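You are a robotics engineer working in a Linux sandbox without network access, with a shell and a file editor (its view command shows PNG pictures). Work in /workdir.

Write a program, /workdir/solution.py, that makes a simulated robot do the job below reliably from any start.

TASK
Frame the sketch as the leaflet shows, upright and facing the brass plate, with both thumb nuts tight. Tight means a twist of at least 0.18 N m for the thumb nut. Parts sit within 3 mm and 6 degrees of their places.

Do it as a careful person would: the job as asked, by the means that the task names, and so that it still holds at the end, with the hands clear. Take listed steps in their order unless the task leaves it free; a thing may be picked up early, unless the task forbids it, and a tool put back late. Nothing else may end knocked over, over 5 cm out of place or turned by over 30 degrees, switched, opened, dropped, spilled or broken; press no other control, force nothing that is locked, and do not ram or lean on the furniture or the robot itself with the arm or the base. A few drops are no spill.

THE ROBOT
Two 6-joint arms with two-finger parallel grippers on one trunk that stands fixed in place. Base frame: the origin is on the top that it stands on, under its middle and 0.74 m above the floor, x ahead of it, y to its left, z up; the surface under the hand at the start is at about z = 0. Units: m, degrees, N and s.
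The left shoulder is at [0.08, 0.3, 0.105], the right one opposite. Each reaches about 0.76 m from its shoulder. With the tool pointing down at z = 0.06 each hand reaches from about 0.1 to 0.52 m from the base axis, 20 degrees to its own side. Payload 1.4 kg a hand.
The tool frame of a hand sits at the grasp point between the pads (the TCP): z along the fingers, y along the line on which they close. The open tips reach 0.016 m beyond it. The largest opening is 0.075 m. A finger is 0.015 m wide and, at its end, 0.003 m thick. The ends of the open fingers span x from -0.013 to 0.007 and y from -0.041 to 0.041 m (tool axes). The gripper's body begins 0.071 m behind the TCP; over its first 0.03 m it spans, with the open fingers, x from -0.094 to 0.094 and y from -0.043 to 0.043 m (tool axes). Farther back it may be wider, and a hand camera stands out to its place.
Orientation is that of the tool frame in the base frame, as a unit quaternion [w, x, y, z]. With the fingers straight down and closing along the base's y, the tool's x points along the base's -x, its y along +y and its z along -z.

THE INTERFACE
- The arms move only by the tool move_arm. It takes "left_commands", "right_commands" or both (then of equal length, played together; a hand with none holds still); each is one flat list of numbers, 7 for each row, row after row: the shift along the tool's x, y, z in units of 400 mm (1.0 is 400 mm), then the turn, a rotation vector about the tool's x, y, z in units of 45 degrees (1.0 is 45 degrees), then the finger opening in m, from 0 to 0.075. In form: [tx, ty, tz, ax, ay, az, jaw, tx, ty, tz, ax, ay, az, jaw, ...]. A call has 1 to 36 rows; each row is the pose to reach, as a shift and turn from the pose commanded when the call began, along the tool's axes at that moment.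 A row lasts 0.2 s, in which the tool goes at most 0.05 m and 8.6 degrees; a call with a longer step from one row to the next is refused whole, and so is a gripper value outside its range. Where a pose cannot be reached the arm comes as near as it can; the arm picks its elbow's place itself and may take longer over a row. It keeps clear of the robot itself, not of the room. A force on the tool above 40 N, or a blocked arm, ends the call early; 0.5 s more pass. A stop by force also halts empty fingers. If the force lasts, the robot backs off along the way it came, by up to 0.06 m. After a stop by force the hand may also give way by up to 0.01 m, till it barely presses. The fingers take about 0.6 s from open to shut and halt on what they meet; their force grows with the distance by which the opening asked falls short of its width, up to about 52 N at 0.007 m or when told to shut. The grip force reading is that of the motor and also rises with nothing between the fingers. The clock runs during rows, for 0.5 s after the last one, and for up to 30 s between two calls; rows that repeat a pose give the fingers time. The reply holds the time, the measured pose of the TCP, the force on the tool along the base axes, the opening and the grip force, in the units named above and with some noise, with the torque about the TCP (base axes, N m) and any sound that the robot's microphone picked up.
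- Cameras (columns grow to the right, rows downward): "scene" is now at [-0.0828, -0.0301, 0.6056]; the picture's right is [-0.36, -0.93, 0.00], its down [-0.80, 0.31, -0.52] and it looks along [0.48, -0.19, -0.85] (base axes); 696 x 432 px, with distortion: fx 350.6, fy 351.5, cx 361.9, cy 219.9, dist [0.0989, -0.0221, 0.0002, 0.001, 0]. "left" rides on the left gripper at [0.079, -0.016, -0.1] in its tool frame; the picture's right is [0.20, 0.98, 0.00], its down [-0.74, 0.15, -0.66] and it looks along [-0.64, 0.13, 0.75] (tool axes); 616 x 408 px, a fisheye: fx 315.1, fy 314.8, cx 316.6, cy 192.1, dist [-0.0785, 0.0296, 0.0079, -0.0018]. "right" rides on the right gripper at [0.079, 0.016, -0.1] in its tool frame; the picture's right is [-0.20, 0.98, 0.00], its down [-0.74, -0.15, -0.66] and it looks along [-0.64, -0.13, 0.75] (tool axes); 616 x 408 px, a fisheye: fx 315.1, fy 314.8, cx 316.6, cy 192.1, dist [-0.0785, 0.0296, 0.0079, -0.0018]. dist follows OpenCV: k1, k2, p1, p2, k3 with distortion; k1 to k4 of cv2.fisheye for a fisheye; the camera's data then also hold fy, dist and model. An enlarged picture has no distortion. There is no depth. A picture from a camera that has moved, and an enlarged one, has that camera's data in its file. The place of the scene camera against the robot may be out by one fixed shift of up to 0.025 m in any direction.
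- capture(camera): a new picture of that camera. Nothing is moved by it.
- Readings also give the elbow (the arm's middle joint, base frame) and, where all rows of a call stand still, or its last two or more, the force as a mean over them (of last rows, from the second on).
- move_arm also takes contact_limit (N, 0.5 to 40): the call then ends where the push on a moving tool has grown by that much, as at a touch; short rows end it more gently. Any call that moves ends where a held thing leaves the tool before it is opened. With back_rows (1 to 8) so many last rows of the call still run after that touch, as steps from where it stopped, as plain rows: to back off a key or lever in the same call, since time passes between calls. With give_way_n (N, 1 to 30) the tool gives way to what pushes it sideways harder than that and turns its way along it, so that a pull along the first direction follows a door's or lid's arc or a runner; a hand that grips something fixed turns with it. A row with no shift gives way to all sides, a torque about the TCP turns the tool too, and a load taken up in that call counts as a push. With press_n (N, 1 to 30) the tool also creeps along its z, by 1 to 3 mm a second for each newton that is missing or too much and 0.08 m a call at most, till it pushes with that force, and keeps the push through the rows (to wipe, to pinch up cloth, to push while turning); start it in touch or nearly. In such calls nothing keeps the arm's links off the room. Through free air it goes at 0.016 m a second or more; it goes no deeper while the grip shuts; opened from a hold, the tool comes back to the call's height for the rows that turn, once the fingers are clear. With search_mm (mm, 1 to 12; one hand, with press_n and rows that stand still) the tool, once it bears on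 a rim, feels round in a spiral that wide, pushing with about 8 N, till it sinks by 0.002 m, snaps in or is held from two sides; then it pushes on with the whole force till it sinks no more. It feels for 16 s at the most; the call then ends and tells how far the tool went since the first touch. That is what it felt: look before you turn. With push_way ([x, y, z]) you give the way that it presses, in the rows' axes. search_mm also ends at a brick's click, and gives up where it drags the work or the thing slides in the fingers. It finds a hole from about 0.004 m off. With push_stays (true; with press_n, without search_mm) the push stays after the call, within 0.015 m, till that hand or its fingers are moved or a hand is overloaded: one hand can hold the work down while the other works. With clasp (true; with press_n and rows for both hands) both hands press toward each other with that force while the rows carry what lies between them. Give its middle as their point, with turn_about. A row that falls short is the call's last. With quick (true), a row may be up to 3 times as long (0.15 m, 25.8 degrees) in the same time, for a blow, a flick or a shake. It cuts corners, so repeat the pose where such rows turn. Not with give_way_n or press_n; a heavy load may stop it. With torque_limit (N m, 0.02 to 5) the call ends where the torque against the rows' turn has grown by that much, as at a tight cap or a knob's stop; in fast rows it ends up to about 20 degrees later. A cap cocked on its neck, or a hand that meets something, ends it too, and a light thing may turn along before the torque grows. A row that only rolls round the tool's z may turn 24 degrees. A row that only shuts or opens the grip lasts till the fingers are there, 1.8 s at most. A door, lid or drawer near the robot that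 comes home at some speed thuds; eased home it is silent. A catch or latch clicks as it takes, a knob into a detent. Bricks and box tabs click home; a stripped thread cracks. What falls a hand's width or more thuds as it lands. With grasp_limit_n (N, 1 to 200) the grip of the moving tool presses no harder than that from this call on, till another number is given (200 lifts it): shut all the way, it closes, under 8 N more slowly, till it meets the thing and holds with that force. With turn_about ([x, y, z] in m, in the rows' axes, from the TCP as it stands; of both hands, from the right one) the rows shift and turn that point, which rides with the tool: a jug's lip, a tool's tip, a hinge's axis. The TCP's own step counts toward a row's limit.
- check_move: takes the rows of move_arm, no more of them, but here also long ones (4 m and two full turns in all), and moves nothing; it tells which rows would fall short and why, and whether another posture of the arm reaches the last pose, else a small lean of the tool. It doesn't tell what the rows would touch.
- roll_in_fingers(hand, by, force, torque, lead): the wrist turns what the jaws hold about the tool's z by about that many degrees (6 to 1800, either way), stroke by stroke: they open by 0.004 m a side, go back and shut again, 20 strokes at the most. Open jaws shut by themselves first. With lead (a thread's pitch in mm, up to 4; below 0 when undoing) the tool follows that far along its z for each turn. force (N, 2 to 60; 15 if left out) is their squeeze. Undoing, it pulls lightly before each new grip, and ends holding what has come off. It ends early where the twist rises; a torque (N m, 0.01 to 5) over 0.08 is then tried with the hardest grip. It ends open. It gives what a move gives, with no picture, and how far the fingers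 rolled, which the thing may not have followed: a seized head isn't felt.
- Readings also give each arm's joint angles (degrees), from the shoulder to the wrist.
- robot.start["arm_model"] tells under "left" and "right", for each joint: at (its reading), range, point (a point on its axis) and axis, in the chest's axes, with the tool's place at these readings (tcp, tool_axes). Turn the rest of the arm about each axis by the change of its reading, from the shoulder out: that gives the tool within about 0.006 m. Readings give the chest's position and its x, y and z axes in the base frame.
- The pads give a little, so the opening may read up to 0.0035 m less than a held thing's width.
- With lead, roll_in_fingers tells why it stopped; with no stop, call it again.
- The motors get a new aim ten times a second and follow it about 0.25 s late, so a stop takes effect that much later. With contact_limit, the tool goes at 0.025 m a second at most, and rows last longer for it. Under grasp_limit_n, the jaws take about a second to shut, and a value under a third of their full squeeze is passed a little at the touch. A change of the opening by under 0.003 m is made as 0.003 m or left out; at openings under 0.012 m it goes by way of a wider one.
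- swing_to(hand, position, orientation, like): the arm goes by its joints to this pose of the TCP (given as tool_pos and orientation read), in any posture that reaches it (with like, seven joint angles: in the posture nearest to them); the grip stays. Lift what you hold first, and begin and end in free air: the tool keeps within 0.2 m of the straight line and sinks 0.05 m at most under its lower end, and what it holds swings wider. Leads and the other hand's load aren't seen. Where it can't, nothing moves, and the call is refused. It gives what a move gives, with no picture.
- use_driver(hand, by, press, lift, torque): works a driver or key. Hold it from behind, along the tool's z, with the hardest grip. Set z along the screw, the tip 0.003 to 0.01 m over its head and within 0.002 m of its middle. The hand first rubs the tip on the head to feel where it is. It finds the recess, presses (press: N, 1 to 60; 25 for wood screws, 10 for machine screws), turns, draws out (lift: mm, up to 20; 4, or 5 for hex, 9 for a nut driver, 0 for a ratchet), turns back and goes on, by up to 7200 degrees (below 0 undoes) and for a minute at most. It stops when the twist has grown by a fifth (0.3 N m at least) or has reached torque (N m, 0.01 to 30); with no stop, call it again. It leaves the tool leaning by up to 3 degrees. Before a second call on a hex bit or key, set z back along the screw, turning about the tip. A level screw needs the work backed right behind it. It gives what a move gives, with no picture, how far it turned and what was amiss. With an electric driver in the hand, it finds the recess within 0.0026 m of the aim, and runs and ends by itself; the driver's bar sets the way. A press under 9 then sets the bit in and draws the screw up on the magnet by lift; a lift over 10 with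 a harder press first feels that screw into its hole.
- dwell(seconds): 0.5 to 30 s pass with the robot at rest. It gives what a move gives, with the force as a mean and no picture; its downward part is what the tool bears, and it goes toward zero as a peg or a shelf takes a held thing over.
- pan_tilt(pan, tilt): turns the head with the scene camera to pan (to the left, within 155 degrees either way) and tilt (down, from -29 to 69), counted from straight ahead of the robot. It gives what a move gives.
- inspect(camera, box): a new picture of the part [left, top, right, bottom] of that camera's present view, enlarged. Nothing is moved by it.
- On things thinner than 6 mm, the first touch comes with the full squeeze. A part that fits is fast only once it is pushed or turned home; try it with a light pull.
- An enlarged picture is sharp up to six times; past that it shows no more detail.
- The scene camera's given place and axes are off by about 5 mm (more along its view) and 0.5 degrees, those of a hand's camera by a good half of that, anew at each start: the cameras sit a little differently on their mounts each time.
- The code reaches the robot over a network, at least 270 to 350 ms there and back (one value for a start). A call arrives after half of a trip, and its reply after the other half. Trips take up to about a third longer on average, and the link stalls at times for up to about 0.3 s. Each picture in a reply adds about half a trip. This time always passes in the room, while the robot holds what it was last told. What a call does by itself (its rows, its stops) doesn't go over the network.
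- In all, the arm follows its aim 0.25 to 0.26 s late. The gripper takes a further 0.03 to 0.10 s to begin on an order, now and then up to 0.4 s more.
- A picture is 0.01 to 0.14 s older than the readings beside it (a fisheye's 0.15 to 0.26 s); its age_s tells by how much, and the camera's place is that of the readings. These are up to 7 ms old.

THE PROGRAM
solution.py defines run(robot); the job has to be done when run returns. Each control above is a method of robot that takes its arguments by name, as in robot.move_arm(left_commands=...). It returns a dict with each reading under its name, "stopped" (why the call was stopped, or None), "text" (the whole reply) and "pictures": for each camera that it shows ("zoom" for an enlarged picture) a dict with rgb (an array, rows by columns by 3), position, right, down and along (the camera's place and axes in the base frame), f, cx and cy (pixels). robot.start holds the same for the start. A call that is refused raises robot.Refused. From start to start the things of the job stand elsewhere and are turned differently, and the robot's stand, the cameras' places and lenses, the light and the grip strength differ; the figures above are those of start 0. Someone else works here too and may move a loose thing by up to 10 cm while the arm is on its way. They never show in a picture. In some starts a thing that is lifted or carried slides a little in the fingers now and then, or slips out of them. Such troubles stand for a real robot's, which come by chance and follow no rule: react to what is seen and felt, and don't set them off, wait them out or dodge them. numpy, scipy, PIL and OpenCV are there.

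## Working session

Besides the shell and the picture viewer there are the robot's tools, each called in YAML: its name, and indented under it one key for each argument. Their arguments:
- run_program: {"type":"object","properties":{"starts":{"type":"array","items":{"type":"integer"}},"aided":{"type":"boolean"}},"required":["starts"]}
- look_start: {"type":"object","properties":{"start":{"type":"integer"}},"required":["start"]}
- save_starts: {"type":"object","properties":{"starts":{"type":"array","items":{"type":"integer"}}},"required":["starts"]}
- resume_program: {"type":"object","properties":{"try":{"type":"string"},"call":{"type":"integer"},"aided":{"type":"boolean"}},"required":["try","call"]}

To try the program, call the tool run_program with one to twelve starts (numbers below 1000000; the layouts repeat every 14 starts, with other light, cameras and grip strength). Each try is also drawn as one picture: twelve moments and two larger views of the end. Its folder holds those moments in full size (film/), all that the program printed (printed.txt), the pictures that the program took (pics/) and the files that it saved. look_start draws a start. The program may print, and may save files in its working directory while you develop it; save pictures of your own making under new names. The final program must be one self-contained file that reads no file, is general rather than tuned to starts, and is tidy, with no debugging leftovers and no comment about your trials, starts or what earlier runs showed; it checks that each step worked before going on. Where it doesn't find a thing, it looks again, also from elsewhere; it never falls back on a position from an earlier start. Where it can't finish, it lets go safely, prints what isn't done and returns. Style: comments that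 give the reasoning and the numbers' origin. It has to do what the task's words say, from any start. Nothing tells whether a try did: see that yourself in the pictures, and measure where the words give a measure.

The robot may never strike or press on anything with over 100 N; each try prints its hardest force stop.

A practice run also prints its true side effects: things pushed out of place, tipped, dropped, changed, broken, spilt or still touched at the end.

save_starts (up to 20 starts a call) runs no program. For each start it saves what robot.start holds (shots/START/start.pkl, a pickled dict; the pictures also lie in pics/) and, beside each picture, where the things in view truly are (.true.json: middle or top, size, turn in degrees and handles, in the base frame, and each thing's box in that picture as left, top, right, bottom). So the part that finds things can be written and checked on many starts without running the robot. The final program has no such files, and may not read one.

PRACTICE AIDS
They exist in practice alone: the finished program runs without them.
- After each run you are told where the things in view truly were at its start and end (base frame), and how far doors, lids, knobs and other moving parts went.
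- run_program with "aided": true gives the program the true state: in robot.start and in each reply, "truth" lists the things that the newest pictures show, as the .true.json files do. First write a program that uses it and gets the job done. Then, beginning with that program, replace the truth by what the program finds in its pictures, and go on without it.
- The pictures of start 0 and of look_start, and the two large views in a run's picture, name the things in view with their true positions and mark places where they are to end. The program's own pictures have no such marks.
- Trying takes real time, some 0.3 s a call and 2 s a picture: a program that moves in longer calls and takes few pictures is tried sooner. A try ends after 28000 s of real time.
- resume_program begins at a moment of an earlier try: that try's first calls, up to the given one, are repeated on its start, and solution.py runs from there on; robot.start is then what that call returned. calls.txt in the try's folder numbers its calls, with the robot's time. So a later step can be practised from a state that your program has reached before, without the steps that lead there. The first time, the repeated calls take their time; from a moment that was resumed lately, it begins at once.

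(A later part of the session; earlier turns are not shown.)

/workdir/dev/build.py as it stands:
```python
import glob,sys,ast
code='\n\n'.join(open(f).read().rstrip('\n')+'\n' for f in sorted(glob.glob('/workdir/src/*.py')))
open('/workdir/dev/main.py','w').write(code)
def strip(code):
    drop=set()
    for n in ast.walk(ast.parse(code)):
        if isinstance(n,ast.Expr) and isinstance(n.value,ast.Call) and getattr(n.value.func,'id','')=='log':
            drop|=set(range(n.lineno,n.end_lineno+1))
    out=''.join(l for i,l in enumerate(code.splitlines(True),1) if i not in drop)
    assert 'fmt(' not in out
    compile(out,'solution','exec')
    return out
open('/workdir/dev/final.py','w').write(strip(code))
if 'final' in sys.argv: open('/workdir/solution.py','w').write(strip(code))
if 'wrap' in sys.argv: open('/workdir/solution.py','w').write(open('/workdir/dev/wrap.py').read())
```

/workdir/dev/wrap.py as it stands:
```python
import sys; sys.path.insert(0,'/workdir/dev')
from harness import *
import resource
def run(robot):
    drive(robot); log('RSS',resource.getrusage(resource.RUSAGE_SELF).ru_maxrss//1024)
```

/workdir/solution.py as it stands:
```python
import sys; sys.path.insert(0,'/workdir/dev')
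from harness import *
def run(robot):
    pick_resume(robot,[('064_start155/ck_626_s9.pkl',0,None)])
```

```bash
cd /workdir && awk '/STEP pane/{p=1} /STEP top rail/{p=0} p' runs/051_start107/log.txt | cut -c1-230 | head -60; echo; awk '/STEP pane/{p=1} /STEP top rail/{p=0} p' runs/042_start11/log.txt | cut -c1-200 | grep -B6 -A3 -m2 TROUBLE
```

```text
[311 522s] STEP pane
[312 523s]    see scene base True n244 q0.91 s0 c0.81 [-0.  0. -0.] [ 0.  0. -0.]
[313 524s]    WIDER scene rack ['q0.67 n308', 'q0.96 n306']
[313 524s]    see scene rack True n306 q0.96 s1 c0.47 [ 0.3  1.1 -0.6] [ 0.1  0.  -0.4]
[314 524s]    see scene top rail True n399 q0.93 s0 c1.00 [-0.  0.  0.] [ 0. -0. -0.]
[315 525s]    see scene thumb nut True n142 q0.84 s0 c1.00 [-0. -0. -0.] [ 0.  0. -0.]
[316 526s]    see scene thumb nut True n139 q0.81 s0 c1.00 [-0. -0. -0.] [ 0. -0.  0.]
[316 526s] asked pane 0 0 0.2836567170892118
[316 526s] plan 0.33399628008254856 [ 0.  0. 96.] [-174.7    0.    43.5] None
[318 528s]    see right pane True n265 q0.97 s1 c1.00 [ 1.2 -0.6  0.8] [-0.1  0.1 -0.2]
[320 529s] down [-1.2 -0.9  1.6] [-0.2 -0.  -0.1]
[321 530s]    see right pane True n272 q0.95 s2 c1.00 [-0.5 -0.7  0.1] [-0.   0.   0.2]
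[322 531s] width 0.0018 59.0
[323 532s] move_arm | stopped in row 8 (right hand): the held thing left the tool; the commanded pose is now the measured one | right joints allow a turn about the tool's z of: [220.0, -20.0] ; stopped in row 8 (right hand): the h
[323 532s] TROUBLE stopped in row 8 (right hand): the held thing left the tool; the commanded pose is now the measured one
[325 533s] move_arm | None | right hand out of reach, approached as far as the arm can: row 4 (row 4: joint 4 at its end (1 is at the shoulder); short by 0.006 m and 0.0 degrees) ; right joints allow a turn about the tool's z of: 
[326 533s]    see scene base True n244 q0.91 s0 c0.80 [-0.  0.  0.] [ 0. -0. -0.]
[327 534s]    see scene rack True n426 q0.94 s1 c0.43 [ 0.   0.1 -0.1] [-0.  0. -0.]
[328 535s]    see scene top rail True n400 q0.93 s0 c1.00 [-0.  0.  0.] [ 0. -0.  0.]
[329 535s]    see scene thumb nut True n140 q0.81 s0 c1.00 [ 0. -0. -0.] [0.  0.  0.3]
[330 536s]    see scene thumb nut True n139 q0.85 s0 c1.00 [-0. -0. -0.] [0.  0.  0.4]
[330 536s] asked pane 0 0 0.3565333505934727
[330 536s] plan 1.4046460333171165 [ 0.  0. 96.] [-174.7    0.    43.5] None
[335 541s]    see right pane True n265 q0.91 s2 c1.00 [ 0.  -0.7 -0.6] [ 4.5 -0.   0.2]
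[337 543s] down [ 0.3 -0.5  1.9] [-0.  -0.2 -0.1]
[338 544s]    see right pane True n267 q0.94 s4 c1.00 [1.8 0.  0.7] [0.2 0.2 0.1]
[339 545s] width 0.0018 59.4
[341 547s]    see right pane True n271 q0.95 s1 c1.00 [-2.5  0.7 -0.6] [0.4 0.7 0.1]
[343 550s]    see scene base True n243 q0.91 s0 c0.80 [-0.  0. -0.] [0. 0. 0.]
[344 551s]    see right side -
[344 551s]    WIDER right side ['q0.68 n235', 'q0.72 n236']
[344 551s]    see right side True n236 q0.72 s1 c0.41 [ 0.3 -0.5 -0.6] [-0.2  0.3  0.9]
[344 551s]    see right base True n179 q0.89 s3 c1.00 [-0.6 -0.2 -0.4] [-0.1  0.1 -0.1]
[344 552s]    see right pane True n268 q0.86 s9 c1.00 [-1.3 -0.5 -5.3] [-0.3  1.5 -0.2]
[345 553s]    WIDER scene side ['q0.67 n259', 'q0.94 n244']
[345 553s]    see scene side True n244 q0.94 s2 c0.94 [-0.6 -0.1 -0.5] [-0.5  0.3 -1. ]
[345 553s]    see scene side True n185 q0.78 s1 c1.00 [-0.  0. -0.] [ 0.  -0.   0.1]
[345 553s]    see scene base True n67 q0.76 s0 c1.00 [ 0. -0.  0.] [ 0. -0.  0.]
[345 553s]    see scene pane True n355 q0.78 s2 c1.00 [ 0.9 -0.7  0.9] [ 0.2 -0.5  0.2]
[347 557s]   settled [ 0.39  1.34 -0.53] [ 0.4  1.4 -0.4] [ 0.3  0.1 -0. ] [ 0.03  0.22 -0.12  0.11 -0.06  0.27]
[348 560s]   settled [ 0.3  -0.26 -2.51] [ 0.3 -0.8 -2.3] [0.4 0.1 0.5] [-0.05  0.28 -0.73  0.11 -0.06  0.27]
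[349 563s]   settled [-2.14  0.31  2.02] [-2.1  0.4  2.8] [ 0.4  0.6 -0.1] [-0.12  0.58 -0.65  0.32 -0.12  0.05]
[350 566s]   settled [-0.35  0.38 -1.06] [-0.4  0.6 -1.1] [ 0.  -0.  -0.2] [-0.13  0.32 -0.64  0.32 -0.12  0.05]
[351 567s]    see right side -
[351 568s]    WIDER right side ['q0.63 n258', 'q0.65 n257']
[351 568s]    see right side True n257 q0.65 s2 c0.67 [1.7 0.5 0.2] [-0.1 -0.1  0.9]
[351 568s]    see right base True n173 q0.91 s0 c1.00 [ 0.1 -0.1  0.1] [-0. -0. -0.]
[351 568s]    see right pane True n277 q0.93 s0 c1.00 [-0.6 -0.   0.2] [-0.   0.2 -0. ]
[352 569s]    WIDER scene side ['q0.65 n216', 'q0.95 n239']
[352 569s]    see scene side True n239 q0.95 s4 c1.00 [ 0.3 -0.4 -0.9] [-0.3 -0.2  1.5]
[352 569s]    see scene side True n224 q0.77 s2 c1.00 [-0.  0. -0.] [0.  0.  0.1]
[352 569s]    see scene base True n70 q0.75 s0 c1.00 [ 0. -0.  0.] [ 0. -0.  0.]
[352 569s]    see scene pane True n356 q0.86 s1 c1.00 [-0.1 -1.1  1.4] [ 0.2 -0.1  0.2]
[352 569s]   watched [-0.32  0.03 -0.14] [-0.3  0.1 -0.2] [ 0.1 -0.  -0.1] [0.2  0.55 0.55 0.18 0.17 0.34]
[352 569s] before [-0.79 -0.17  3.9  -0.36 -0.08 14.85]
[353 571s] dipped [-3.95  0.31 -3.82 -3.82  0.56  2.14] [-3.9  0.4 -0.8] [-0.6  2.4 -0.1]
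[354 572s]    see right side -
[354 572s]    WIDER right side ['q0.56 n259', 'q0.58 n255']
[354 572s]    see right side True n255 q0.58 s1 c0.69 [0.8 0.1 1.6] [-0.5  0.3 -0.2]
[354 572s]    see right base True n185 q0.82 s10 c1.00 [ 1.4 -0.2  0.8] [-0.  -0.3 -0.1]

[479 550s]    WIDER right side ['q0.26 n203', 'q0.42 n167']
[479 550s]    see right side False n167 q0.42 s10 c0.97 [-3.6  1.9 -5.4] [-0.3  0.3  0.2]
[479 550s]    see right side -
[479 550s]    see right base True n18 q0.82 s0 c1.00 [-0.1  0.  -0. ] [ 0. -0.  0.]
[479 550s]    WIDER right pane ['q0.38 n233', 'q0.41 n237']
[479 550s]    see right pane False n237 q0.41 s5 c1.00 [-36.8   0.9  17.4] [-0.8  4.  -0.4]
[479 550s] TROUBLE the pane isn't in the fingers as it was
[481 553s]    WIDER scene base ['q0.68 n299', 'q0.84 n296']
[481 553s]    see scene base True n296 q0.84 s0 c0.82 [0.5 0.3 0.1] [ 0.1 -0.1 -0.2]
[482 554s]    WIDER scene rack ['q0.10 n284', 'q0.14 n266']
--
[501 591s]    see right side False n260 q0.17 s2 c0.95 [0.7 1.2 2.5] [-0.1  0.2 -0.1]
[501 591s]    see right side -
[501 591s]    WIDER right base ['q0.39 n58', 'q0.51 n54']
[501 591s]    see right base False n54 q0.51 s12 c1.00 [-1.6  0.2 -0.7] [ 2.5 -1.1 -0.5]
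[501 591s]    WIDER right pane ['q0.43 n124', 'q0.51 n135']
[501 591s]    see right pane False n135 q0.51 s5 c1.00 [-28.   -1.3  -5.8] [  0.5 -13.6  -0.3]
[501 591s] TROUBLE the pane isn't in the fingers as it was
[503 594s]    see scene base True n300 q0.83 s0 c0.82 [0. 0. 0.] [ 0. -0. -0.]
[504 595s]    see scene top rail True n400 q0.92 s0 c1.00 [ 0. -0.  0.] [-0.  0. -0.]
[505 596s]    see scene thumb nut True n163 q0.81 s0 c1.00 [0. 0. 0.] [-0.   0.  -0.9]
```

```bash
cd /workdir && for f in runs/04[0-9]*/log.txt runs/05[0-6]*/log.txt runs/06*/log.txt; do awk -v f=$f '/ STEP /{s=$0; sub(/.*STEP /,"",s)} / width /{w=$1} /move_arm \| stopped.*left the tool/{split($0,a,"|"); split(a[2],b,"("); print f, s, "| grip at", w, "slip at", $1, b[1], a[3]}' $f; done 2>/dev/null | sed 's/runs\///; s/\/log.txt//' | cut -c1-170
```

```text
041_start3 top rail | grip at [412 slip at [413  stopped in row 5   right joints allow a turn about the tool's z of: [20.0, -210.0] ; stopped in row 5 (right hand): the h
041_start3 second thumb nut | grip at [815 slip at [818  stopped in row 9   right joints allow a turn about the tool's z of: [130.0, -120.0] ; stopped in row 9 (right han
041_start4 first thumb nut | grip at [400 slip at [403  stopped in row 11   right joints allow a turn about the tool's z of: [130.0, -120.0] ; stopped in row 11 (right ha
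041_start4 second thumb nut | grip at [913 slip at [970  stopped in row 24   right joints allow a turn about the tool's z of: [120.0, -120.0] ; stopped in row 24 (right h
048_start105 top rail | grip at [343 slip at [346  stopped in row 11   right joints allow a turn about the tool's z of: [170.0, -70.0] ; stopped in row 11 (right hand): t
048_start107 base | grip at [70 slip at [73  stopped in row 9   right joints allow a turn about the tool's z of: [130.0, -100.0] ; stopped in row 9 (right hand): the held
048_start107 second side | grip at [142 slip at [184  stopped in row 26   right joints allow a turn about the tool's z of: [30.0, -220.0] ; stopped in row 26 (right hand)
051_start107 base | grip at [45 slip at [46  stopped in row 10   right joints allow a turn about the tool's z of: [130.0, -120.0] ; stopped in row 10 (right hand): the he
051_start107 pane | grip at [322 slip at [323  stopped in row 8   right joints allow a turn about the tool's z of: [220.0, -20.0] ; stopped in row 8 (right hand): the hel
051_start117 second thumb nut | grip at [613 slip at [616  stopped in row 31   right joints allow a turn about the tool's z of: [210.0, -50.0] ; heard: thud ; stopped in 
051_start117 second thumb nut | grip at [652 slip at [656  stopped in row 11   right joints allow a turn about the tool's z of: [150.0, -90.0] ; stopped in row 11 (right 
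053_start125 first thumb nut | grip at [356 slip at [357  stopped in row 11   right joints allow a turn about the tool's z of: [100.0, -150.0] ; stopped in row 11 (right 
053_start125 second thumb nut | grip at [602 slip at [605  stopped in row 14   right joints allow a turn about the tool's z of: [210.0, -30.0] ; stopped in row 14 (right 
053_start131 first side | grip at [117 slip at [165  stopped in row 15   right joints allow a turn about the tool's z of: [10.0, -230.0] ; stopped in row 15 (right hand):
056_start135 base | grip at [62 slip at [63  stopped in row 14   right joints allow a turn about the tool's z of: [170.0, -80.0] ; stopped in row 14 (right hand): the hel
056_start135 top rail | grip at [359 slip at [362  stopped in row 8   right joints allow a turn about the tool's z of: [130.0, -110.0] ; stopped in row 8 (right hand): th
056_start138 base | grip at [36 slip at [39  stopped in row 36   right joints allow a turn about the tool's z of: [150.0, -100.0] ; heard: thud ; stopped in row 36 (right
056_start142 base | grip at [76 slip at [238  stopped in row 18   right joints allow a turn about the tool's z of: [120.0, -130.0] ; stops so far: 1, the hardest at 41 N 
063_start152 second thumb nut | grip at [712 slip at [715  stopped in row 11   right joints allow a turn about the tool's z of: [20.0, -220.0] ; stopped in row 11 (right 
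```

```bash
cd /workdir && cp -r src dev/src_bak_ctx4 && python dev/build.py wrap && cat dev/sm
```

```text
#!/bin/bash
# summary of a run: sm RUN
for d in /workdir/runs/$1_start*; do echo "== $(basename $d): $(grep -E 'STEP' $d/log.txt | sed -E 's/\[([0-9]+) ([0-9]+)s\] STEP (.*)/\1/' | tr '\n' ' ') $(tail -1 $d/log.txt | cut -c1-14)"; grep -E "SABOT|TROUBLE|UNFIN|CRASH|DONE|move_arm \|" $d/log.txt | cut -c1-${2:-170} | uniq -f2 -c | head -${3:-14}; done
```

run_program:
  starts: [161,162,163,164,165,166,167,168,169,170,171]
  aided: true

```text
start 161: the program ran to its end; ended at 1452 s after 860 calls; force stops 0; side effects: none; picture: runs/066_start161/film.png
truly, at the start (base frame, m): frame base middle [0.128, -0.119, 0.073], turned 2.0 degrees; frame side middle [0.241, -0.263, 0.051], turned 152.0 degrees; frame side middle [0.42, -0.328, 0.051], turned 4.0 degrees; ball and cone sketch middle [0.434, -0.106, 0.053], turned -108.0 degrees; window mount middle [0.396, -0.093, 0.053], turned -108.0 degrees; acrylic pane middle [0.358, -0.081, 0.053], turned -108.0 degrees; top rail middle [0.342, 0.107, 0.007], turned -41.0 degrees; thumb nut middle [0.27, -0.136, 0.009], turned -8.0 degrees; manikin chest middle [0.351, 0.31, 0.05], turned -90.0 degrees; manikin forearm middle [0.281, 0.277, 0.052], turned -90.0 degrees; manikin forearm middle [0.281, 0.347, 0.052], turned -90.0 degrees; manikin thigh middle [0.351, 0.425, 0.05], turned -90.0 degrees; peg board middle [0.283, 0.35, 0.021], turned -90.0 degrees; manikin shin middle [0.288, 0.425, 0.05], turned -90.0 degrees; manikin upper arm middle [0.213, 0.313, 0.033], turned -90.0 degrees; sheet rack middle [0.394, -0.093, 0.012], turned -108.0 degrees
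truly, at the end (base frame, m): frame base middle [0.155, -0.045, 0.073], turned -100.0 degrees; frame side middle [0.141, -0.119, 0.067], turned -100.0 degrees; frame side middle [0.169, 0.03, 0.067], turned 80.0 degrees; ball and cone sketch middle [0.166, -0.047, 0.068], turned -100.0 degrees; window mount middle [0.155, -0.045, 0.068], turned -100.0 degrees; acrylic pane middle [0.145, -0.043, 0.068], turned -100.0 degrees; top rail middle [0.155, -0.044, 0.125], turned -100.0 degrees; thumb nut middle [0.17, 0.033, 0.141], turned -11.0 degrees; thumb nut middle [0.141, -0.122, 0.141], turned 127.0 degrees; manikin chest middle [0.351, 0.31, 0.05], turned -90.0 degrees; manikin forearm middle [0.281, 0.277, 0.052], turned -90.0 degrees; manikin forearm middle [0.281, 0.347, 0.052], turned -90.0 degrees; manikin thigh middle [0.351, 0.425, 0.05], turned -90.0 degrees; peg board middle [0.283, 0.35, 0.021], turned -90.0 degrees; manikin shin middle [0.288, 0.425, 0.05], turned -90.0 degrees; manikin upper arm middle [0.213, 0.313, 0.033], turned -90.0 degrees

start 162: the program ran to its end; ended at 1808 s after 766 calls; force stops 0; side effects: none; picture: runs/066_start162/film.png
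truly, at the start (base frame, m): frame base middle [0.174, -0.122, 0.073], turned -144.0 degrees; frame side middle [0.363, -0.299, 0.051], turned 34.0 degrees; frame side middle [0.424, -0.243, 0.051], turned 13.0 degrees; ball and cone sketch middle [0.411, -0.089, 0.053], turned -87.0 degrees; window mount middle [0.371, -0.091, 0.053], turned -87.0 degrees; acrylic pane middle [0.331, -0.094, 0.053], turned -87.0 degrees; top rail middle [0.264, 0.147, 0.007], turned -9.0 degrees; thumb nut middle [0.235, -0.301, 0.009], turned -58.0 degrees; thumb nut middle [0.292, -0.272, 0.009], turned 122.0 degrees; manikin chest middle [0.351, 0.41, 0.05], turned -90.0 degrees; manikin forearm middle [0.281, 0.377, 0.052], turned -90.0 degrees; manikin forearm middle [0.281, 0.447, 0.052], turned -90.0 degrees; framing leaflet middle [0.575, -0.176, 0.133], turned -87.0 degrees; peg board middle [0.283, 0.45, 0.021], turned -90.0 degrees; sheet rack middle [0.369, -0.092, 0.012], turned -87.0 degrees; manikin upper arm middle [0.213, 0.413, 0.033], turned -90.0 degrees
truly, at the end (base frame, m): frame base middle [0.177, -0.032, 0.073], turned -139.0 degrees; frame side middle [0.12, -0.082, 0.067], turned -139.0 degrees; frame side middle [0.234, 0.019, 0.067], turned 42.0 degrees; ball and cone sketch middle [0.185, -0.04, 0.068], turned -139.0 degrees; window mount middle [0.177, -0.031, 0.068], turned -139.0 degrees; acrylic pane middle [0.17, -0.024, 0.068], turned -139.0 degrees; top rail middle [0.177, -0.031, 0.125], turned 41.0 degrees; thumb nut middle [0.118, -0.084, 0.141], turned -2.0 degrees; thumb nut middle [0.236, 0.021, 0.141], turned 126.0 degrees; manikin chest middle [0.351, 0.41, 0.05], turned -90.0 degrees; manikin forearm middle [0.281, 0.377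, 0.052], turned -90.0 degrees; manikin forearm middle [0.281, 0.447, 0.052], turned -90.0 degrees; peg board middle [0.283, 0.45, 0.021], turned -90.0 degrees; manikin upper arm middle [0.213, 0.413, 0.033], turned -90.0 degrees; manikin thigh middle [0.351, 0.525, 0.05], turned -90.0 degrees; manikin shin middle [0.288, 0.525, 0.05], turned -90.0 degrees

start 163: the program ran to its end; ended at 1627 s after 728 calls; force stops 0; side effects: none; picture: runs/066_start163/film.png
truly, at the start (base frame, m): frame base middle [0.098, -0.477, 0.073], turned -154.0 degrees; frame side middle [0.227, -0.316, 0.051], turned -16.0 degrees; frame side middle [0.405, -0.376, 0.051], turned 152.0 degrees; ball and cone sketch middle [0.431, -0.246, 0.053], turned -84.0 degrees; window mount middle [0.391, -0.25, 0.053], turned -84.0 degrees; acrylic pane middle [0.352, -0.254, 0.053], turned -84.0 degrees; top rail middle [0.263, -0.06, 0.007], turned 52.0 degrees; thumb nut middle [0.285, -0.249, 0.009], turned 156.0 degrees; thumb nut middle [0.284, -0.392, 0.009], turned 85.0 degrees; manikin thigh middle [0.351, 0.325, 0.05], turned -90.0 degrees; manikin chest middle [0.351, 0.21, 0.05], turned -90.0 degrees; sheet rack middle [0.389, -0.25, 0.012], turned -84.0 degrees; manikin shin middle [0.288, 0.325, 0.05], turned -90.0 degrees; manikin forearm middle [0.281, 0.247, 0.052], turned -90.0 degrees; peg board middle [0.283, 0.25, 0.021], turned -90.0 degrees; manikin forearm middle [0.281, 0.177, 0.052], turned -90.0 degrees
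truly, at the end (base frame, m): frame base middle [0.263, -0.111, 0.073], turned -111.0 degrees; frame side middle [0.235, -0.182, 0.067], turned -112.0 degrees; frame side middle [0.291, -0.041, 0.067], turned 70.0 degrees; ball and cone sketch middle [0.273, -0.115, 0.068], turned -111.0 degrees; window mount middle [0.263, -0.111, 0.068], turned -112.0 degrees; acrylic pane middle [0.253, -0.107, 0.068], turned -111.0 degrees; top rail middle [0.263, -0.111, 0.125], turned 68.0 degrees; thumb nut middle [0.234, -0.185, 0.141], turned -170.0 degrees; thumb nut middle [0.291, -0.038, 0.141], turned 131.0 degrees; manikin thigh middle [0.351, 0.325, 0.05], turned -90.0 degrees; manikin chest middle [0.351, 0.21, 0.05], turned -90.0 degrees; manikin shin middle [0.288, 0.325, 0.05], turned -90.0 degrees; manikin forearm middle [0.281, 0.247, 0.052], turned -90.0 degrees; peg board middle [0.283, 0.25, 0.021], turned -90.0 degrees; manikin forearm middle [0.281, 0.177, 0.052], turned -90.0 degrees; manikin upper arm middle [0.213, 0.213, 0.033], turned -90.0 degrees

start 164: the program ran to its end; ended at 1726 s after 734 calls; force stops 0; side effects: none; picture: runs/066_start164/film.png
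truly, at the start (base frame, m): frame base middle [0.159, -0.002, 0.073], turned -68.0 degrees; frame side middle [0.129, -0.394, 0.051], turned 55.0 degrees; frame side middle [0.179, -0.459, 0.051], turned -10.0 degrees; ball and cone sketch middle [0.403, -0.247, 0.053], turned -85.0 degrees; window mount middle [0.368, -0.25, 0.053], turned -85.0 degrees; acrylic pane middle [0.328, -0.253, 0.053], turned -85.0 degrees; top rail middle [0.292, -0.04, 0.007], turned -98.0 degrees; thumb nut middle [0.255, -0.284, 0.009], turned 93.0 degrees; thumb nut middle [0.278, -0.416, 0.009], turned 83.0 degrees; manikin chest middle [0.351, 0.26, 0.05], turned -90.0 degrees; manikin thigh middle [0.351, 0.375, 0.05], turned -90.0 degrees; sheet rack middle [0.366, -0.25, 0.012], turned -85.0 degrees; manikin forearm middle [0.281, 0.297, 0.052], turned -90.0 degrees; manikin forearm middle [0.281, 0.227, 0.052], turned -90.0 degrees; manikin shin middle [0.288, 0.375, 0.05], turned -90.0 degrees; peg board middle [0.283, 0.3, 0.021], turned -90.0 degrees
truly, at the end (base frame, m): frame base middle [0.16, -0.003, 0.073], turned -70.0 degrees; frame side middle [0.186, -0.074, 0.067], turned -71.0 degrees; frame side middle [0.134, 0.069, 0.067], turned 111.0 degrees; ball and cone sketch middle [0.171, 0.001, 0.068], turned -70.0 degrees; window mount middle [0.16, -0.003, 0.068], turned -70.0 degrees; acrylic pane middle [0.15, -0.006, 0.068], turned -70.0 degrees; top rail middle [0.16, -0.002, 0.125], turned -70.0 degrees; thumb nut middle [0.187, -0.077, 0.141], turned 173.0 degrees; thumb nut middle [0.133, 0.071, 0.141], turned 154.0 degrees; manikin chest middle [0.351, 0.26, 0.05], turned -90.0 degrees; manikin thigh middle [0.351, 0.375, 0.05], turned -90.0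 degrees; manikin forearm middle [0.281, 0.297, 0.052], turned -90.0 degrees; manikin shin middle [0.288, 0.375, 0.05], turned -90.0 degrees; manikin forearm middle [0.281, 0.227, 0.052], turned -90.0 degrees; peg board middle [0.283, 0.3, 0.021], turned -90.0 degrees; manikin upper arm middle [0.213, 0.263, 0.033], turned -90.0 degrees

start 165: the program ran to its end; ended at 1933 s after 922 calls; force stops 0; side effects: none; picture: runs/066_start165/film.png
truly, at the start (base frame, m): frame base middle [0.376, -0.448, 0.073], turned -99.0 degrees; frame side middle [0.249, -0.407, 0.051], turned 87.0 degrees; frame side middle [0.171, -0.445, 0.051], turned 64.0 degrees; ball and cone sketch middle [0.415, -0.197, 0.053], turned -107.0 degrees; window mount middle [0.382, -0.186, 0.053], turned -107.0 degrees; acrylic pane middle [0.344, -0.175, 0.053], turned -107.0 degrees; top rail middle [0.131, -0.124, 0.007], turned 21.0 degrees; thumb nut middle [0.216, -0.243, 0.009], turned 114.0 degrees; thumb nut middle [0.27, -0.493, 0.009], turned 30.0 degrees; manikin thigh middle [0.351, 0.325, 0.05], turned -90.0 degrees; manikin chest middle [0.351, 0.21, 0.05], turned -90.0 degrees; manikin shin middle [0.288, 0.325, 0.05], turned -90.0 degrees; manikin forearm middle [0.281, 0.247, 0.052], turned -90.0 degrees; peg board middle [0.283, 0.25, 0.021], turned -90.0 degrees; manikin forearm middle [0.281, 0.177, 0.052], turned -90.0 degrees; manikin upper arm middle [0.213, 0.213, 0.033], turned -90.0 degrees
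truly, at the end (base frame, m): frame base middle [0.276, -0.07, 0.073], turned -118.0 degrees; frame side middle [0.312, -0.002, 0.067], turned 63.0 degrees; frame side middle [0.241, -0.137, 0.067], turned -119.0 degrees; ball and cone sketch middle [0.286, -0.075, 0.068], turned -118.0 degrees; window mount middle [0.276, -0.069, 0.068], turned -118.0 degrees; acrylic pane middle [0.267, -0.064, 0.068], turned -118.0 degrees; top rail middle [0.276, -0.07, 0.125], turned 62.0 degrees; thumb nut middle [0.239, -0.139, 0.141], turned 166.0 degrees; thumb nut middle [0.313, 0.0, 0.141], turned 90.0 degrees; manikin thigh middle [0.351, 0.325, 0.05], turned -90.0 degrees; manikin chest middle [0.351, 0.21, 0.05], turned -90.0 degrees; manikin shin middle [0.288, 0.325, 0.05], turned -90.0 degrees; manikin forearm middle [0.281, 0.247, 0.052], turned -90.0 degrees; peg board middle [0.283, 0.25, 0.021], turned -90.0 degrees; manikin forearm middle [0.281, 0.177, 0.052], turned -90.0 degrees; manikin upper arm middle [0.213, 0.213, 0.033], turned -90.0 degrees

start 166: the program ran to its end; ended at 1657 s after 694 calls; force stops 0; side effects: none; picture: runs/066_start166/film.png
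truly, at the start (base frame, m): frame base middle [0.201, -0.204, 0.073], turned -89.0 degrees; frame side middle [0.221, -0.051, 0.051], turned 113.0 degrees; frame side middle [0.108, -0.141, 0.051], turned -176.0 degrees; ball and cone sketch middle [0.377, -0.148, 0.053], turned -93.0 degrees; window mount middle [0.337, -0.147, 0.053], turned -93.0 degrees; acrylic pane middle [0.297, -0.145, 0.053], turned -93.0 degrees; top rail middle [0.168, 0.085, 0.007], turned 21.0 degrees; thumb nut middle [0.356, -0.273, 0.009], turned -49.0 degrees; thumb nut middle [0.26, -0.418, 0.009], turned 142.0 degrees; manikin chest middle [0.301, 0.26, 0.05], turned -90.0 degrees; manikin thigh middle [0.301, 0.375, 0.05], turned -90.0 degrees; manikin forearm middle [0.231, 0.297, 0.052], turned -90.0 degrees; manikin shin middle [0.238, 0.375, 0.05], turned -90.0 degrees; manikin forearm middle [0.231, 0.227, 0.052], turned -90.0 degrees; sheet rack middle [0.335, -0.147, 0.012], turned -93.0 degrees; peg board middle [0.233, 0.3, 0.021], turned -90.0 degrees
truly, at the end (base frame, m): frame base middle [0.196, -0.07, 0.073], turned -85.0 degrees; frame side middle [0.19, 0.006, 0.067], turned 96.0 degrees; frame side middle [0.203, -0.146, 0.067], turned -86.0 degrees; ball and cone sketch middle [0.208, -0.069, 0.068], turned -85.0 degrees; window mount middle [0.196, -0.07, 0.068], turned -85.0 degrees; acrylic pane middle [0.186, -0.07, 0.068], turned -85.0 degrees; top rail middle [0.196, -0.07, 0.125], turned 95.0 degrees; thumb nut middle [0.19, 0.009, 0.141], turned 19.0 degrees; thumb nut middle [0.203, -0.149, 0.141], turned -124.0 degrees; manikin chest middle [0.301, 0.26, 0.05], turned -90.0 degrees; manikin thigh middle [0.301, 0.375, 0.05], turned -90.0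 degrees; manikin forearm middle [0.231, 0.297, 0.052], turned -90.0 degrees; manikin shin middle [0.238, 0.375, 0.05], turned -90.0 degrees; manikin forearm middle [0.231, 0.227, 0.052], turned -90.0 degrees; peg board middle [0.233, 0.3, 0.021], turned -90.0 degrees; manikin leaflet middle [0.519, 0.49, 0.133], turned -90.0 degrees

start 167: the program ran to its end; ended at 1710 s after 760 calls; force stops 0; side effects: none; picture: runs/066_start167/film.png
truly, at the start (base frame, m): frame base middle [0.19, -0.1, 0.073], turned -99.0 degrees; frame side middle [0.329, -0.316, 0.051], turned -21.0 degrees; frame side middle [0.389, -0.367, 0.051], turned -34.0 degrees; ball and cone sketch middle [0.384, -0.115, 0.053], turned -73.0 degrees; window mount middle [0.346, -0.126, 0.053], turned -73.0 degrees; acrylic pane middle [0.308, -0.138, 0.053], turned -73.0 degrees; top rail middle [0.247, 0.132, 0.007], turned 163.0 degrees; thumb nut middle [0.1, -0.073, 0.009], turned 51.0 degrees; thumb nut middle [0.281, -0.276, 0.009], turned 174.0 degrees; manikin chest middle [0.301, 0.36, 0.05], turned -90.0 degrees; framing leaflet middle [0.552, -0.213, 0.133], turned -88.0 degrees; manikin forearm middle [0.231, 0.327, 0.052], turned -90.0 degrees; manikin forearm middle [0.231, 0.397, 0.052], turned -90.0 degrees; sheet rack middle [0.344, -0.127, 0.012], turned -73.0 degrees; manikin thigh middle [0.301, 0.475, 0.05], turned -90.0 degrees; peg board middle [0.233, 0.4, 0.021], turned -90.0 degrees
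truly, at the end (base frame, m): frame base middle [0.199, -0.04, 0.073], turned -97.0 degrees; frame side middle [0.208, 0.036, 0.067], turned 82.0 degrees; frame side middle [0.189, -0.115, 0.067], turned -97.0 degrees; ball and cone sketch middle [0.21, -0.041, 0.068], turned -97.0 degrees; window mount middle [0.198, -0.04, 0.068], turned -97.0 degrees; acrylic pane middle [0.188, -0.039, 0.068], turned -97.0 degrees; top rail middle [0.199, -0.039, 0.125], turned 83.0 degrees; thumb nut middle [0.189, -0.118, 0.141], turned 28.0 degrees; thumb nut middle [0.209, 0.039, 0.141], turned -121.0 degrees; manikin shin middle [0.238, 0.475, 0.05], turned -90.0 degrees; manikin thigh middle [0.301, 0.475, 0.05], turned -90.0 degrees; manikin forearm middle [0.231, 0.397, 0.052], turned -90.0 degrees; sheet rack middle [0.344, -0.127, 0.012], turned -73.0 degrees; manikin upper arm middle [0.163, 0.363, 0.033], turned -90.0 degrees; manikin stand middle [0.2, 0.59, 0.086], turned -90.0 degrees; peg board middle [0.233, 0.4, 0.021], turned -90.0 degrees

start 168: the program ran to its end; ended at 1665 s after 832 calls; force stops 0; side effects: none; picture: runs/066_start168/film.png
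truly, at the start (base frame, m): frame base middle [0.248, -0.14, 0.073], turned -89.0 degrees; frame side middle [0.163, -0.452, 0.051], turned -73.0 degrees; frame side middle [0.151, -0.144, 0.018], turned 126.0 degrees; ball and cone sketch middle [0.419, -0.072, 0.053], turned -84.0 degrees; window mount middle [0.379, -0.076, 0.053], turned -84.0 degrees; acrylic pane middle [0.34, -0.08, 0.053], turned -84.0 degrees; top rail middle [0.186, 0.103, 0.007], turned -9.0 degrees; thumb nut middle [0.113, -0.113, 0.009], turned -145.0 degrees; thumb nut middle [0.361, -0.305, 0.009], turned 15.0 degrees; manikin chest middle [0.351, 0.31, 0.05], turned -90.0 degrees; manikin forearm middle [0.281, 0.277, 0.052], turned -90.0 degrees; manikin forearm middle [0.281, 0.347, 0.052], turned -90.0 degrees; manikin thigh middle [0.351, 0.425, 0.05], turned -90.0 degrees; peg board middle [0.283, 0.35, 0.021], turned -90.0 degrees; manikin shin middle [0.288, 0.425, 0.05], turned -90.0 degrees; manikin upper arm middle [0.213, 0.313, 0.033], turned -90.0 degrees
truly, at the end (base frame, m): frame base middle [0.207, -0.083, 0.073], turned -103.0 degrees; frame side middle [0.224, -0.009, 0.067], turned 77.0 degrees; frame side middle [0.19, -0.158, 0.067], turned -103.0 degrees; ball and cone sketch middle [0.218, -0.085, 0.068], turned -103.0 degrees; window mount middle [0.208, -0.083, 0.068], turned -103.0 degrees; acrylic pane middle [0.197, -0.082, 0.068], turned -103.0 degrees; top rail middle [0.207, -0.083, 0.125], turned 77.0 degrees; thumb nut middle [0.19, -0.16, 0.141], turned 124.0 degrees; thumb nut middle [0.225, -0.006, 0.141], turned 55.0 degrees; manikin chest middle [0.351, 0.31, 0.05], turned -90.0 degrees; manikin forearm middle [0.281, 0.277, 0.052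], turned -90.0 degrees; manikin forearm middle [0.281, 0.347, 0.052], turned -90.0 degrees; manikin thigh middle [0.351, 0.425, 0.05], turned -90.0 degrees; peg board middle [0.283, 0.35, 0.021], turned -90.0 degrees; manikin shin middle [0.288, 0.425, 0.05], turned -90.0 degrees; manikin upper arm middle [0.213, 0.313, 0.033], turned -90.0 degrees

start 169: the program ran to its end; ended at 1726 s after 752 calls; force stops 0; side effects: none; picture: runs/066_start169/film.png
truly, at the start (base frame, m): frame base middle [0.252, -0.126, 0.073], turned -91.0 degrees; frame side middle [0.225, -0.462, 0.051], turned -70.0 degrees; frame side middle [0.159, -0.19, 0.051], turned 119.0 degrees; ball and cone sketch middle [0.41, -0.13, 0.053], turned -90.0 degrees; window mount middle [0.37, -0.13, 0.053], turned -90.0 degrees; acrylic pane middle [0.33, -0.13, 0.053], turned -90.0 degrees; top rail middle [0.246, 0.094, 0.007], turned 103.0 degrees; thumb nut middle [0.428, -0.281, 0.009], turned -163.0 degrees; thumb nut middle [0.285, -0.401, 0.009], turned -113.0 degrees; manikin chest middle [0.351, 0.31, 0.05], turned -90.0 degrees; manikin forearm middle [0.281, 0.277, 0.052], turned -90.0 degrees; manikin forearm middle [0.281, 0.347, 0.052], turned -90.0 degrees; sheet rack middle [0.368, -0.13, 0.012], turned -90.0 degrees; manikin thigh middle [0.351, 0.425, 0.05], turned -90.0 degrees; peg board middle [0.283, 0.35, 0.021], turned -90.0 degrees; manikin shin middle [0.288, 0.425, 0.05], turned -90.0 degrees
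truly, at the end (base frame, m): frame base middle [0.249, -0.126, 0.073], turned -93.0 degrees; frame side middle [0.252, -0.05, 0.067], turned 88.0 degrees; frame side middle [0.245, -0.201, 0.067], turned -94.0 degrees; ball and cone sketch middle [0.26, -0.126, 0.068], turned -93.0 degrees; window mount middle [0.248, -0.126, 0.068], turned -93.0 degrees; acrylic pane middle [0.238, -0.125, 0.068], turned -93.0 degrees; top rail middle [0.248, -0.126, 0.125], turned 87.0 degrees; thumb nut middle [0.245, -0.204, 0.141], turned -128.0 degrees; thumb nut middle [0.253, -0.047, 0.141], turned -36.0 degrees; manikin chest middle [0.351, 0.31, 0.05], turned -90.0 degrees; manikin forearm middle [0.281, 0.277, 0.052], turned -90.0 degrees; manikin forearm middle [0.281, 0.347, 0.052], turned -90.0 degrees; manikin thigh middle [0.351, 0.425, 0.05], turned -90.0 degrees; peg board middle [0.283, 0.35, 0.021], turned -90.0 degrees; manikin shin middle [0.288, 0.425, 0.05], turned -90.0 degrees; manikin upper arm middle [0.213, 0.313, 0.033], turned -90.0 degrees

start 170: the program ran to its end; ended at 2040 s after 933 calls; force stops 0; side effects: none; picture: runs/066_start170/film.png
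truly, at the start (base frame, m): frame base middle [0.167, -0.143, 0.073], turned 97.0 degrees; frame side middle [0.201, -0.331, 0.051], turned 18.0 degrees; frame side middle [0.37, -0.305, 0.051], turned -101.0 degrees; ball and cone sketch middle [0.412, -0.08, 0.053], turned -99.0 degrees; window mount middle [0.372, -0.074, 0.053], turned -99.0 degrees; acrylic pane middle [0.333, -0.068, 0.053], turned -99.0 degrees; top rail middle [0.291, 0.148, 0.007], turned -23.0 degrees; thumb nut middle [0.332, -0.226, 0.009], turned 137.0 degrees; thumb nut middle [0.19, 0.019, 0.009], turned 31.0 degrees; manikin chest middle [0.351, 0.41, 0.05], turned -90.0 degrees; manikin forearm middle [0.281, 0.377, 0.052], turned -90.0 degrees; manikin forearm middle [0.281, 0.447, 0.052], turned -90.0 degrees; peg board middle [0.283, 0.45, 0.021], turned -90.0 degrees; manikin upper arm middle [0.213, 0.413, 0.033], turned -90.0 degrees; manikin thigh middle [0.351, 0.525, 0.05], turned -90.0 degrees; sheet rack middle [0.37, -0.074, 0.012], turned -99.0 degrees
truly, at the end (base frame, m): frame base middle [0.179, -0.03, 0.073], turned -139.0 degrees; frame side middle [0.121, -0.079, 0.067], turned -140.0 degrees; frame side middle [0.237, 0.02, 0.067], turned 41.0 degrees; ball and cone sketch middle [0.186, -0.039, 0.068], turned -139.0 degrees; window mount middle [0.179, -0.03, 0.068], turned -139.0 degrees; acrylic pane middle [0.172, -0.022, 0.068], turned -139.0 degrees; top rail middle [0.179, -0.03, 0.125], turned 40.0 degrees; thumb nut middle [0.239, 0.022, 0.141], turned 122.0 degrees; thumb nut middle [0.119, -0.081, 0.141], turned -14.0 degrees; manikin shin middle [0.288, 0.525, 0.05], turned -90.0 degrees; manikin forearm middle [0.281, 0.447, 0.052],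 turned -90.0 degrees; manikin upper arm middle [0.213, 0.413, 0.033], turned -90.0 degrees; manikin forearm middle [0.281, 0.377, 0.052], turned -90.0 degrees; manikin thigh middle [0.351, 0.525, 0.05], turned -90.0 degrees; peg board middle [0.283, 0.45, 0.021], turned -90.0 degrees; manikin chest middle [0.351, 0.41, 0.05], turned -90.0 degrees

start 171: the program ran to its end; ended at 1595 s after 706 calls; force stops 0; side effects: none; picture: runs/066_start171/film.png
truly, at the start (base frame, m): frame base middle [0.219, -0.157, 0.073], turned -75.0 degrees; frame side middle [0.429, -0.372, 0.051], turned 50.0 degrees; frame side middle [0.234, -0.317, 0.051], turned 170.0 degrees; ball and cone sketch middle [0.427, -0.152, 0.053], turned -67.0 degrees; window mount middle [0.39, -0.168, 0.053], turned -67.0 degrees; acrylic pane middle [0.354, -0.183, 0.053], turned -67.0 degrees; top rail middle [0.264, 0.085, 0.007], turned -29.0 degrees; thumb nut middle [0.289, -0.428, 0.009], turned -125.0 degrees; thumb nut middle [0.333, -0.363, 0.009], turned -154.0 degrees; manikin chest middle [0.351, 0.31, 0.05], turned -90.0 degrees; manikin forearm middle [0.281, 0.277, 0.052], turned -90.0 degrees; manikin forearm middle [0.281, 0.347, 0.052], turned -90.0 degrees; manikin thigh middle [0.351, 0.425, 0.05], turned -90.0 degrees; peg board middle [0.283, 0.35, 0.021], turned -90.0 degrees; manikin shin middle [0.288, 0.425, 0.05], turned -90.0 degrees; sheet rack middle [0.388, -0.169, 0.012], turned -67.0 degrees
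truly, at the end (base frame, m): frame base middle [0.152, -0.022, 0.073], turned -121.0 degrees; frame side middle [0.192, 0.042, 0.067], turned 59.0 degrees; frame side middle [0.113, -0.087, 0.067], turned -122.0 degrees; ball and cone sketch middle [0.161, -0.028, 0.068], turned -121.0 degrees; window mount middle [0.152, -0.022, 0.068], turned -121.0 degrees; acrylic pane middle [0.143, -0.016, 0.068], turned -121.0 degrees; top rail middle [0.152, -0.022, 0.125], turned 59.0 degrees; thumb nut middle [0.193, 0.045, 0.141], turned -86.0 degrees; thumb nut middle [0.111, -0.09, 0.141], turned -110.0 degrees; manikin chest middle [0.351, 0.31, 0.05], turned -90.0 degrees; manikin forearm middle [0.281, 0.277, 0.052], turned -90.0 degrees; manikin forearm middle [0.281, 0.347, 0.052], turned -90.0 degrees; manikin thigh middle [0.351, 0.425, 0.05], turned -90.0 degrees; peg board middle [0.283, 0.35, 0.021], turned -90.0 degrees; manikin shin middle [0.288, 0.425, 0.05], turned -90.0 degrees; manikin upper arm middle [0.213, 0.313, 0.033], turned -90.0 degrees
```

```bash
cd /workdir && dev/sm 066
```

```text
== 066_start161: 23 55 166 258 292 323 351 379 488 627 732  [860 1336s] RS
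      1 [859 1334s] DONE
== 066_start162: 22 48 94 145 187 257 325 353 432 573 628  [766 1593s] RS
      1 [764 1590s] DONE
== 066_start163: 23 90 155 225 254 286 335 369 412 554 593  [728 1469s] RS
      1 [727 1468s] DONE
== 066_start164: 25 30 109 179 211 251 294 333 390 561 605  [734 1528s] RS
      1 [733 1526s] DONE
== 066_start165: 26 147 267 330 363 394 437 485 565 718 795  [922 1657s] RS
      1 [921 1656s] DONE
== 066_start166: 23 64 126 219 250 285 318 370 409 535 567  [694 1457s] RS
      1 [693 1456s] DONE
== 066_start167: 22 47 96 151 187 220 270 393 456 599 634  [760 1463s] RS
      1 [283 737s] TROUBLE the top rail isn't where it was
      1 [759 1462s] DONE
== 066_start168: 24 65 151 228 268 300 341 453 496 643 678  [832 1478s] RS
      1 [162 444s] TROUBLE the side isn't where it was
      1 [830 1475s] DONE
== 066_start169: 24 30 147 277 315 359 391 432 475 602 623  [752 1497s] RS
      1 [751 1496s] DONE
== 066_start170: 22 83 186 283 322 370 405 521 600 751 807  [933 1695s] RS
      1 [445 944s] move_arm | stopped in row 8 (right hand): the held thing left the tool; the comma [0.2457, 0.112, 0.1389] | right joints allow a turn about the tool's z of: [6
      1 [445 944s] TROUBLE stopped in row 8 (right hand): the held thing left the tool; the commanded pose is now the measured one
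      1 [932 1694s] DONE
== 066_start171: 25 57 118 190 230 258 288 363 406 551 578  [706 1430s] RS
      1 [705 1429s] DONE
```

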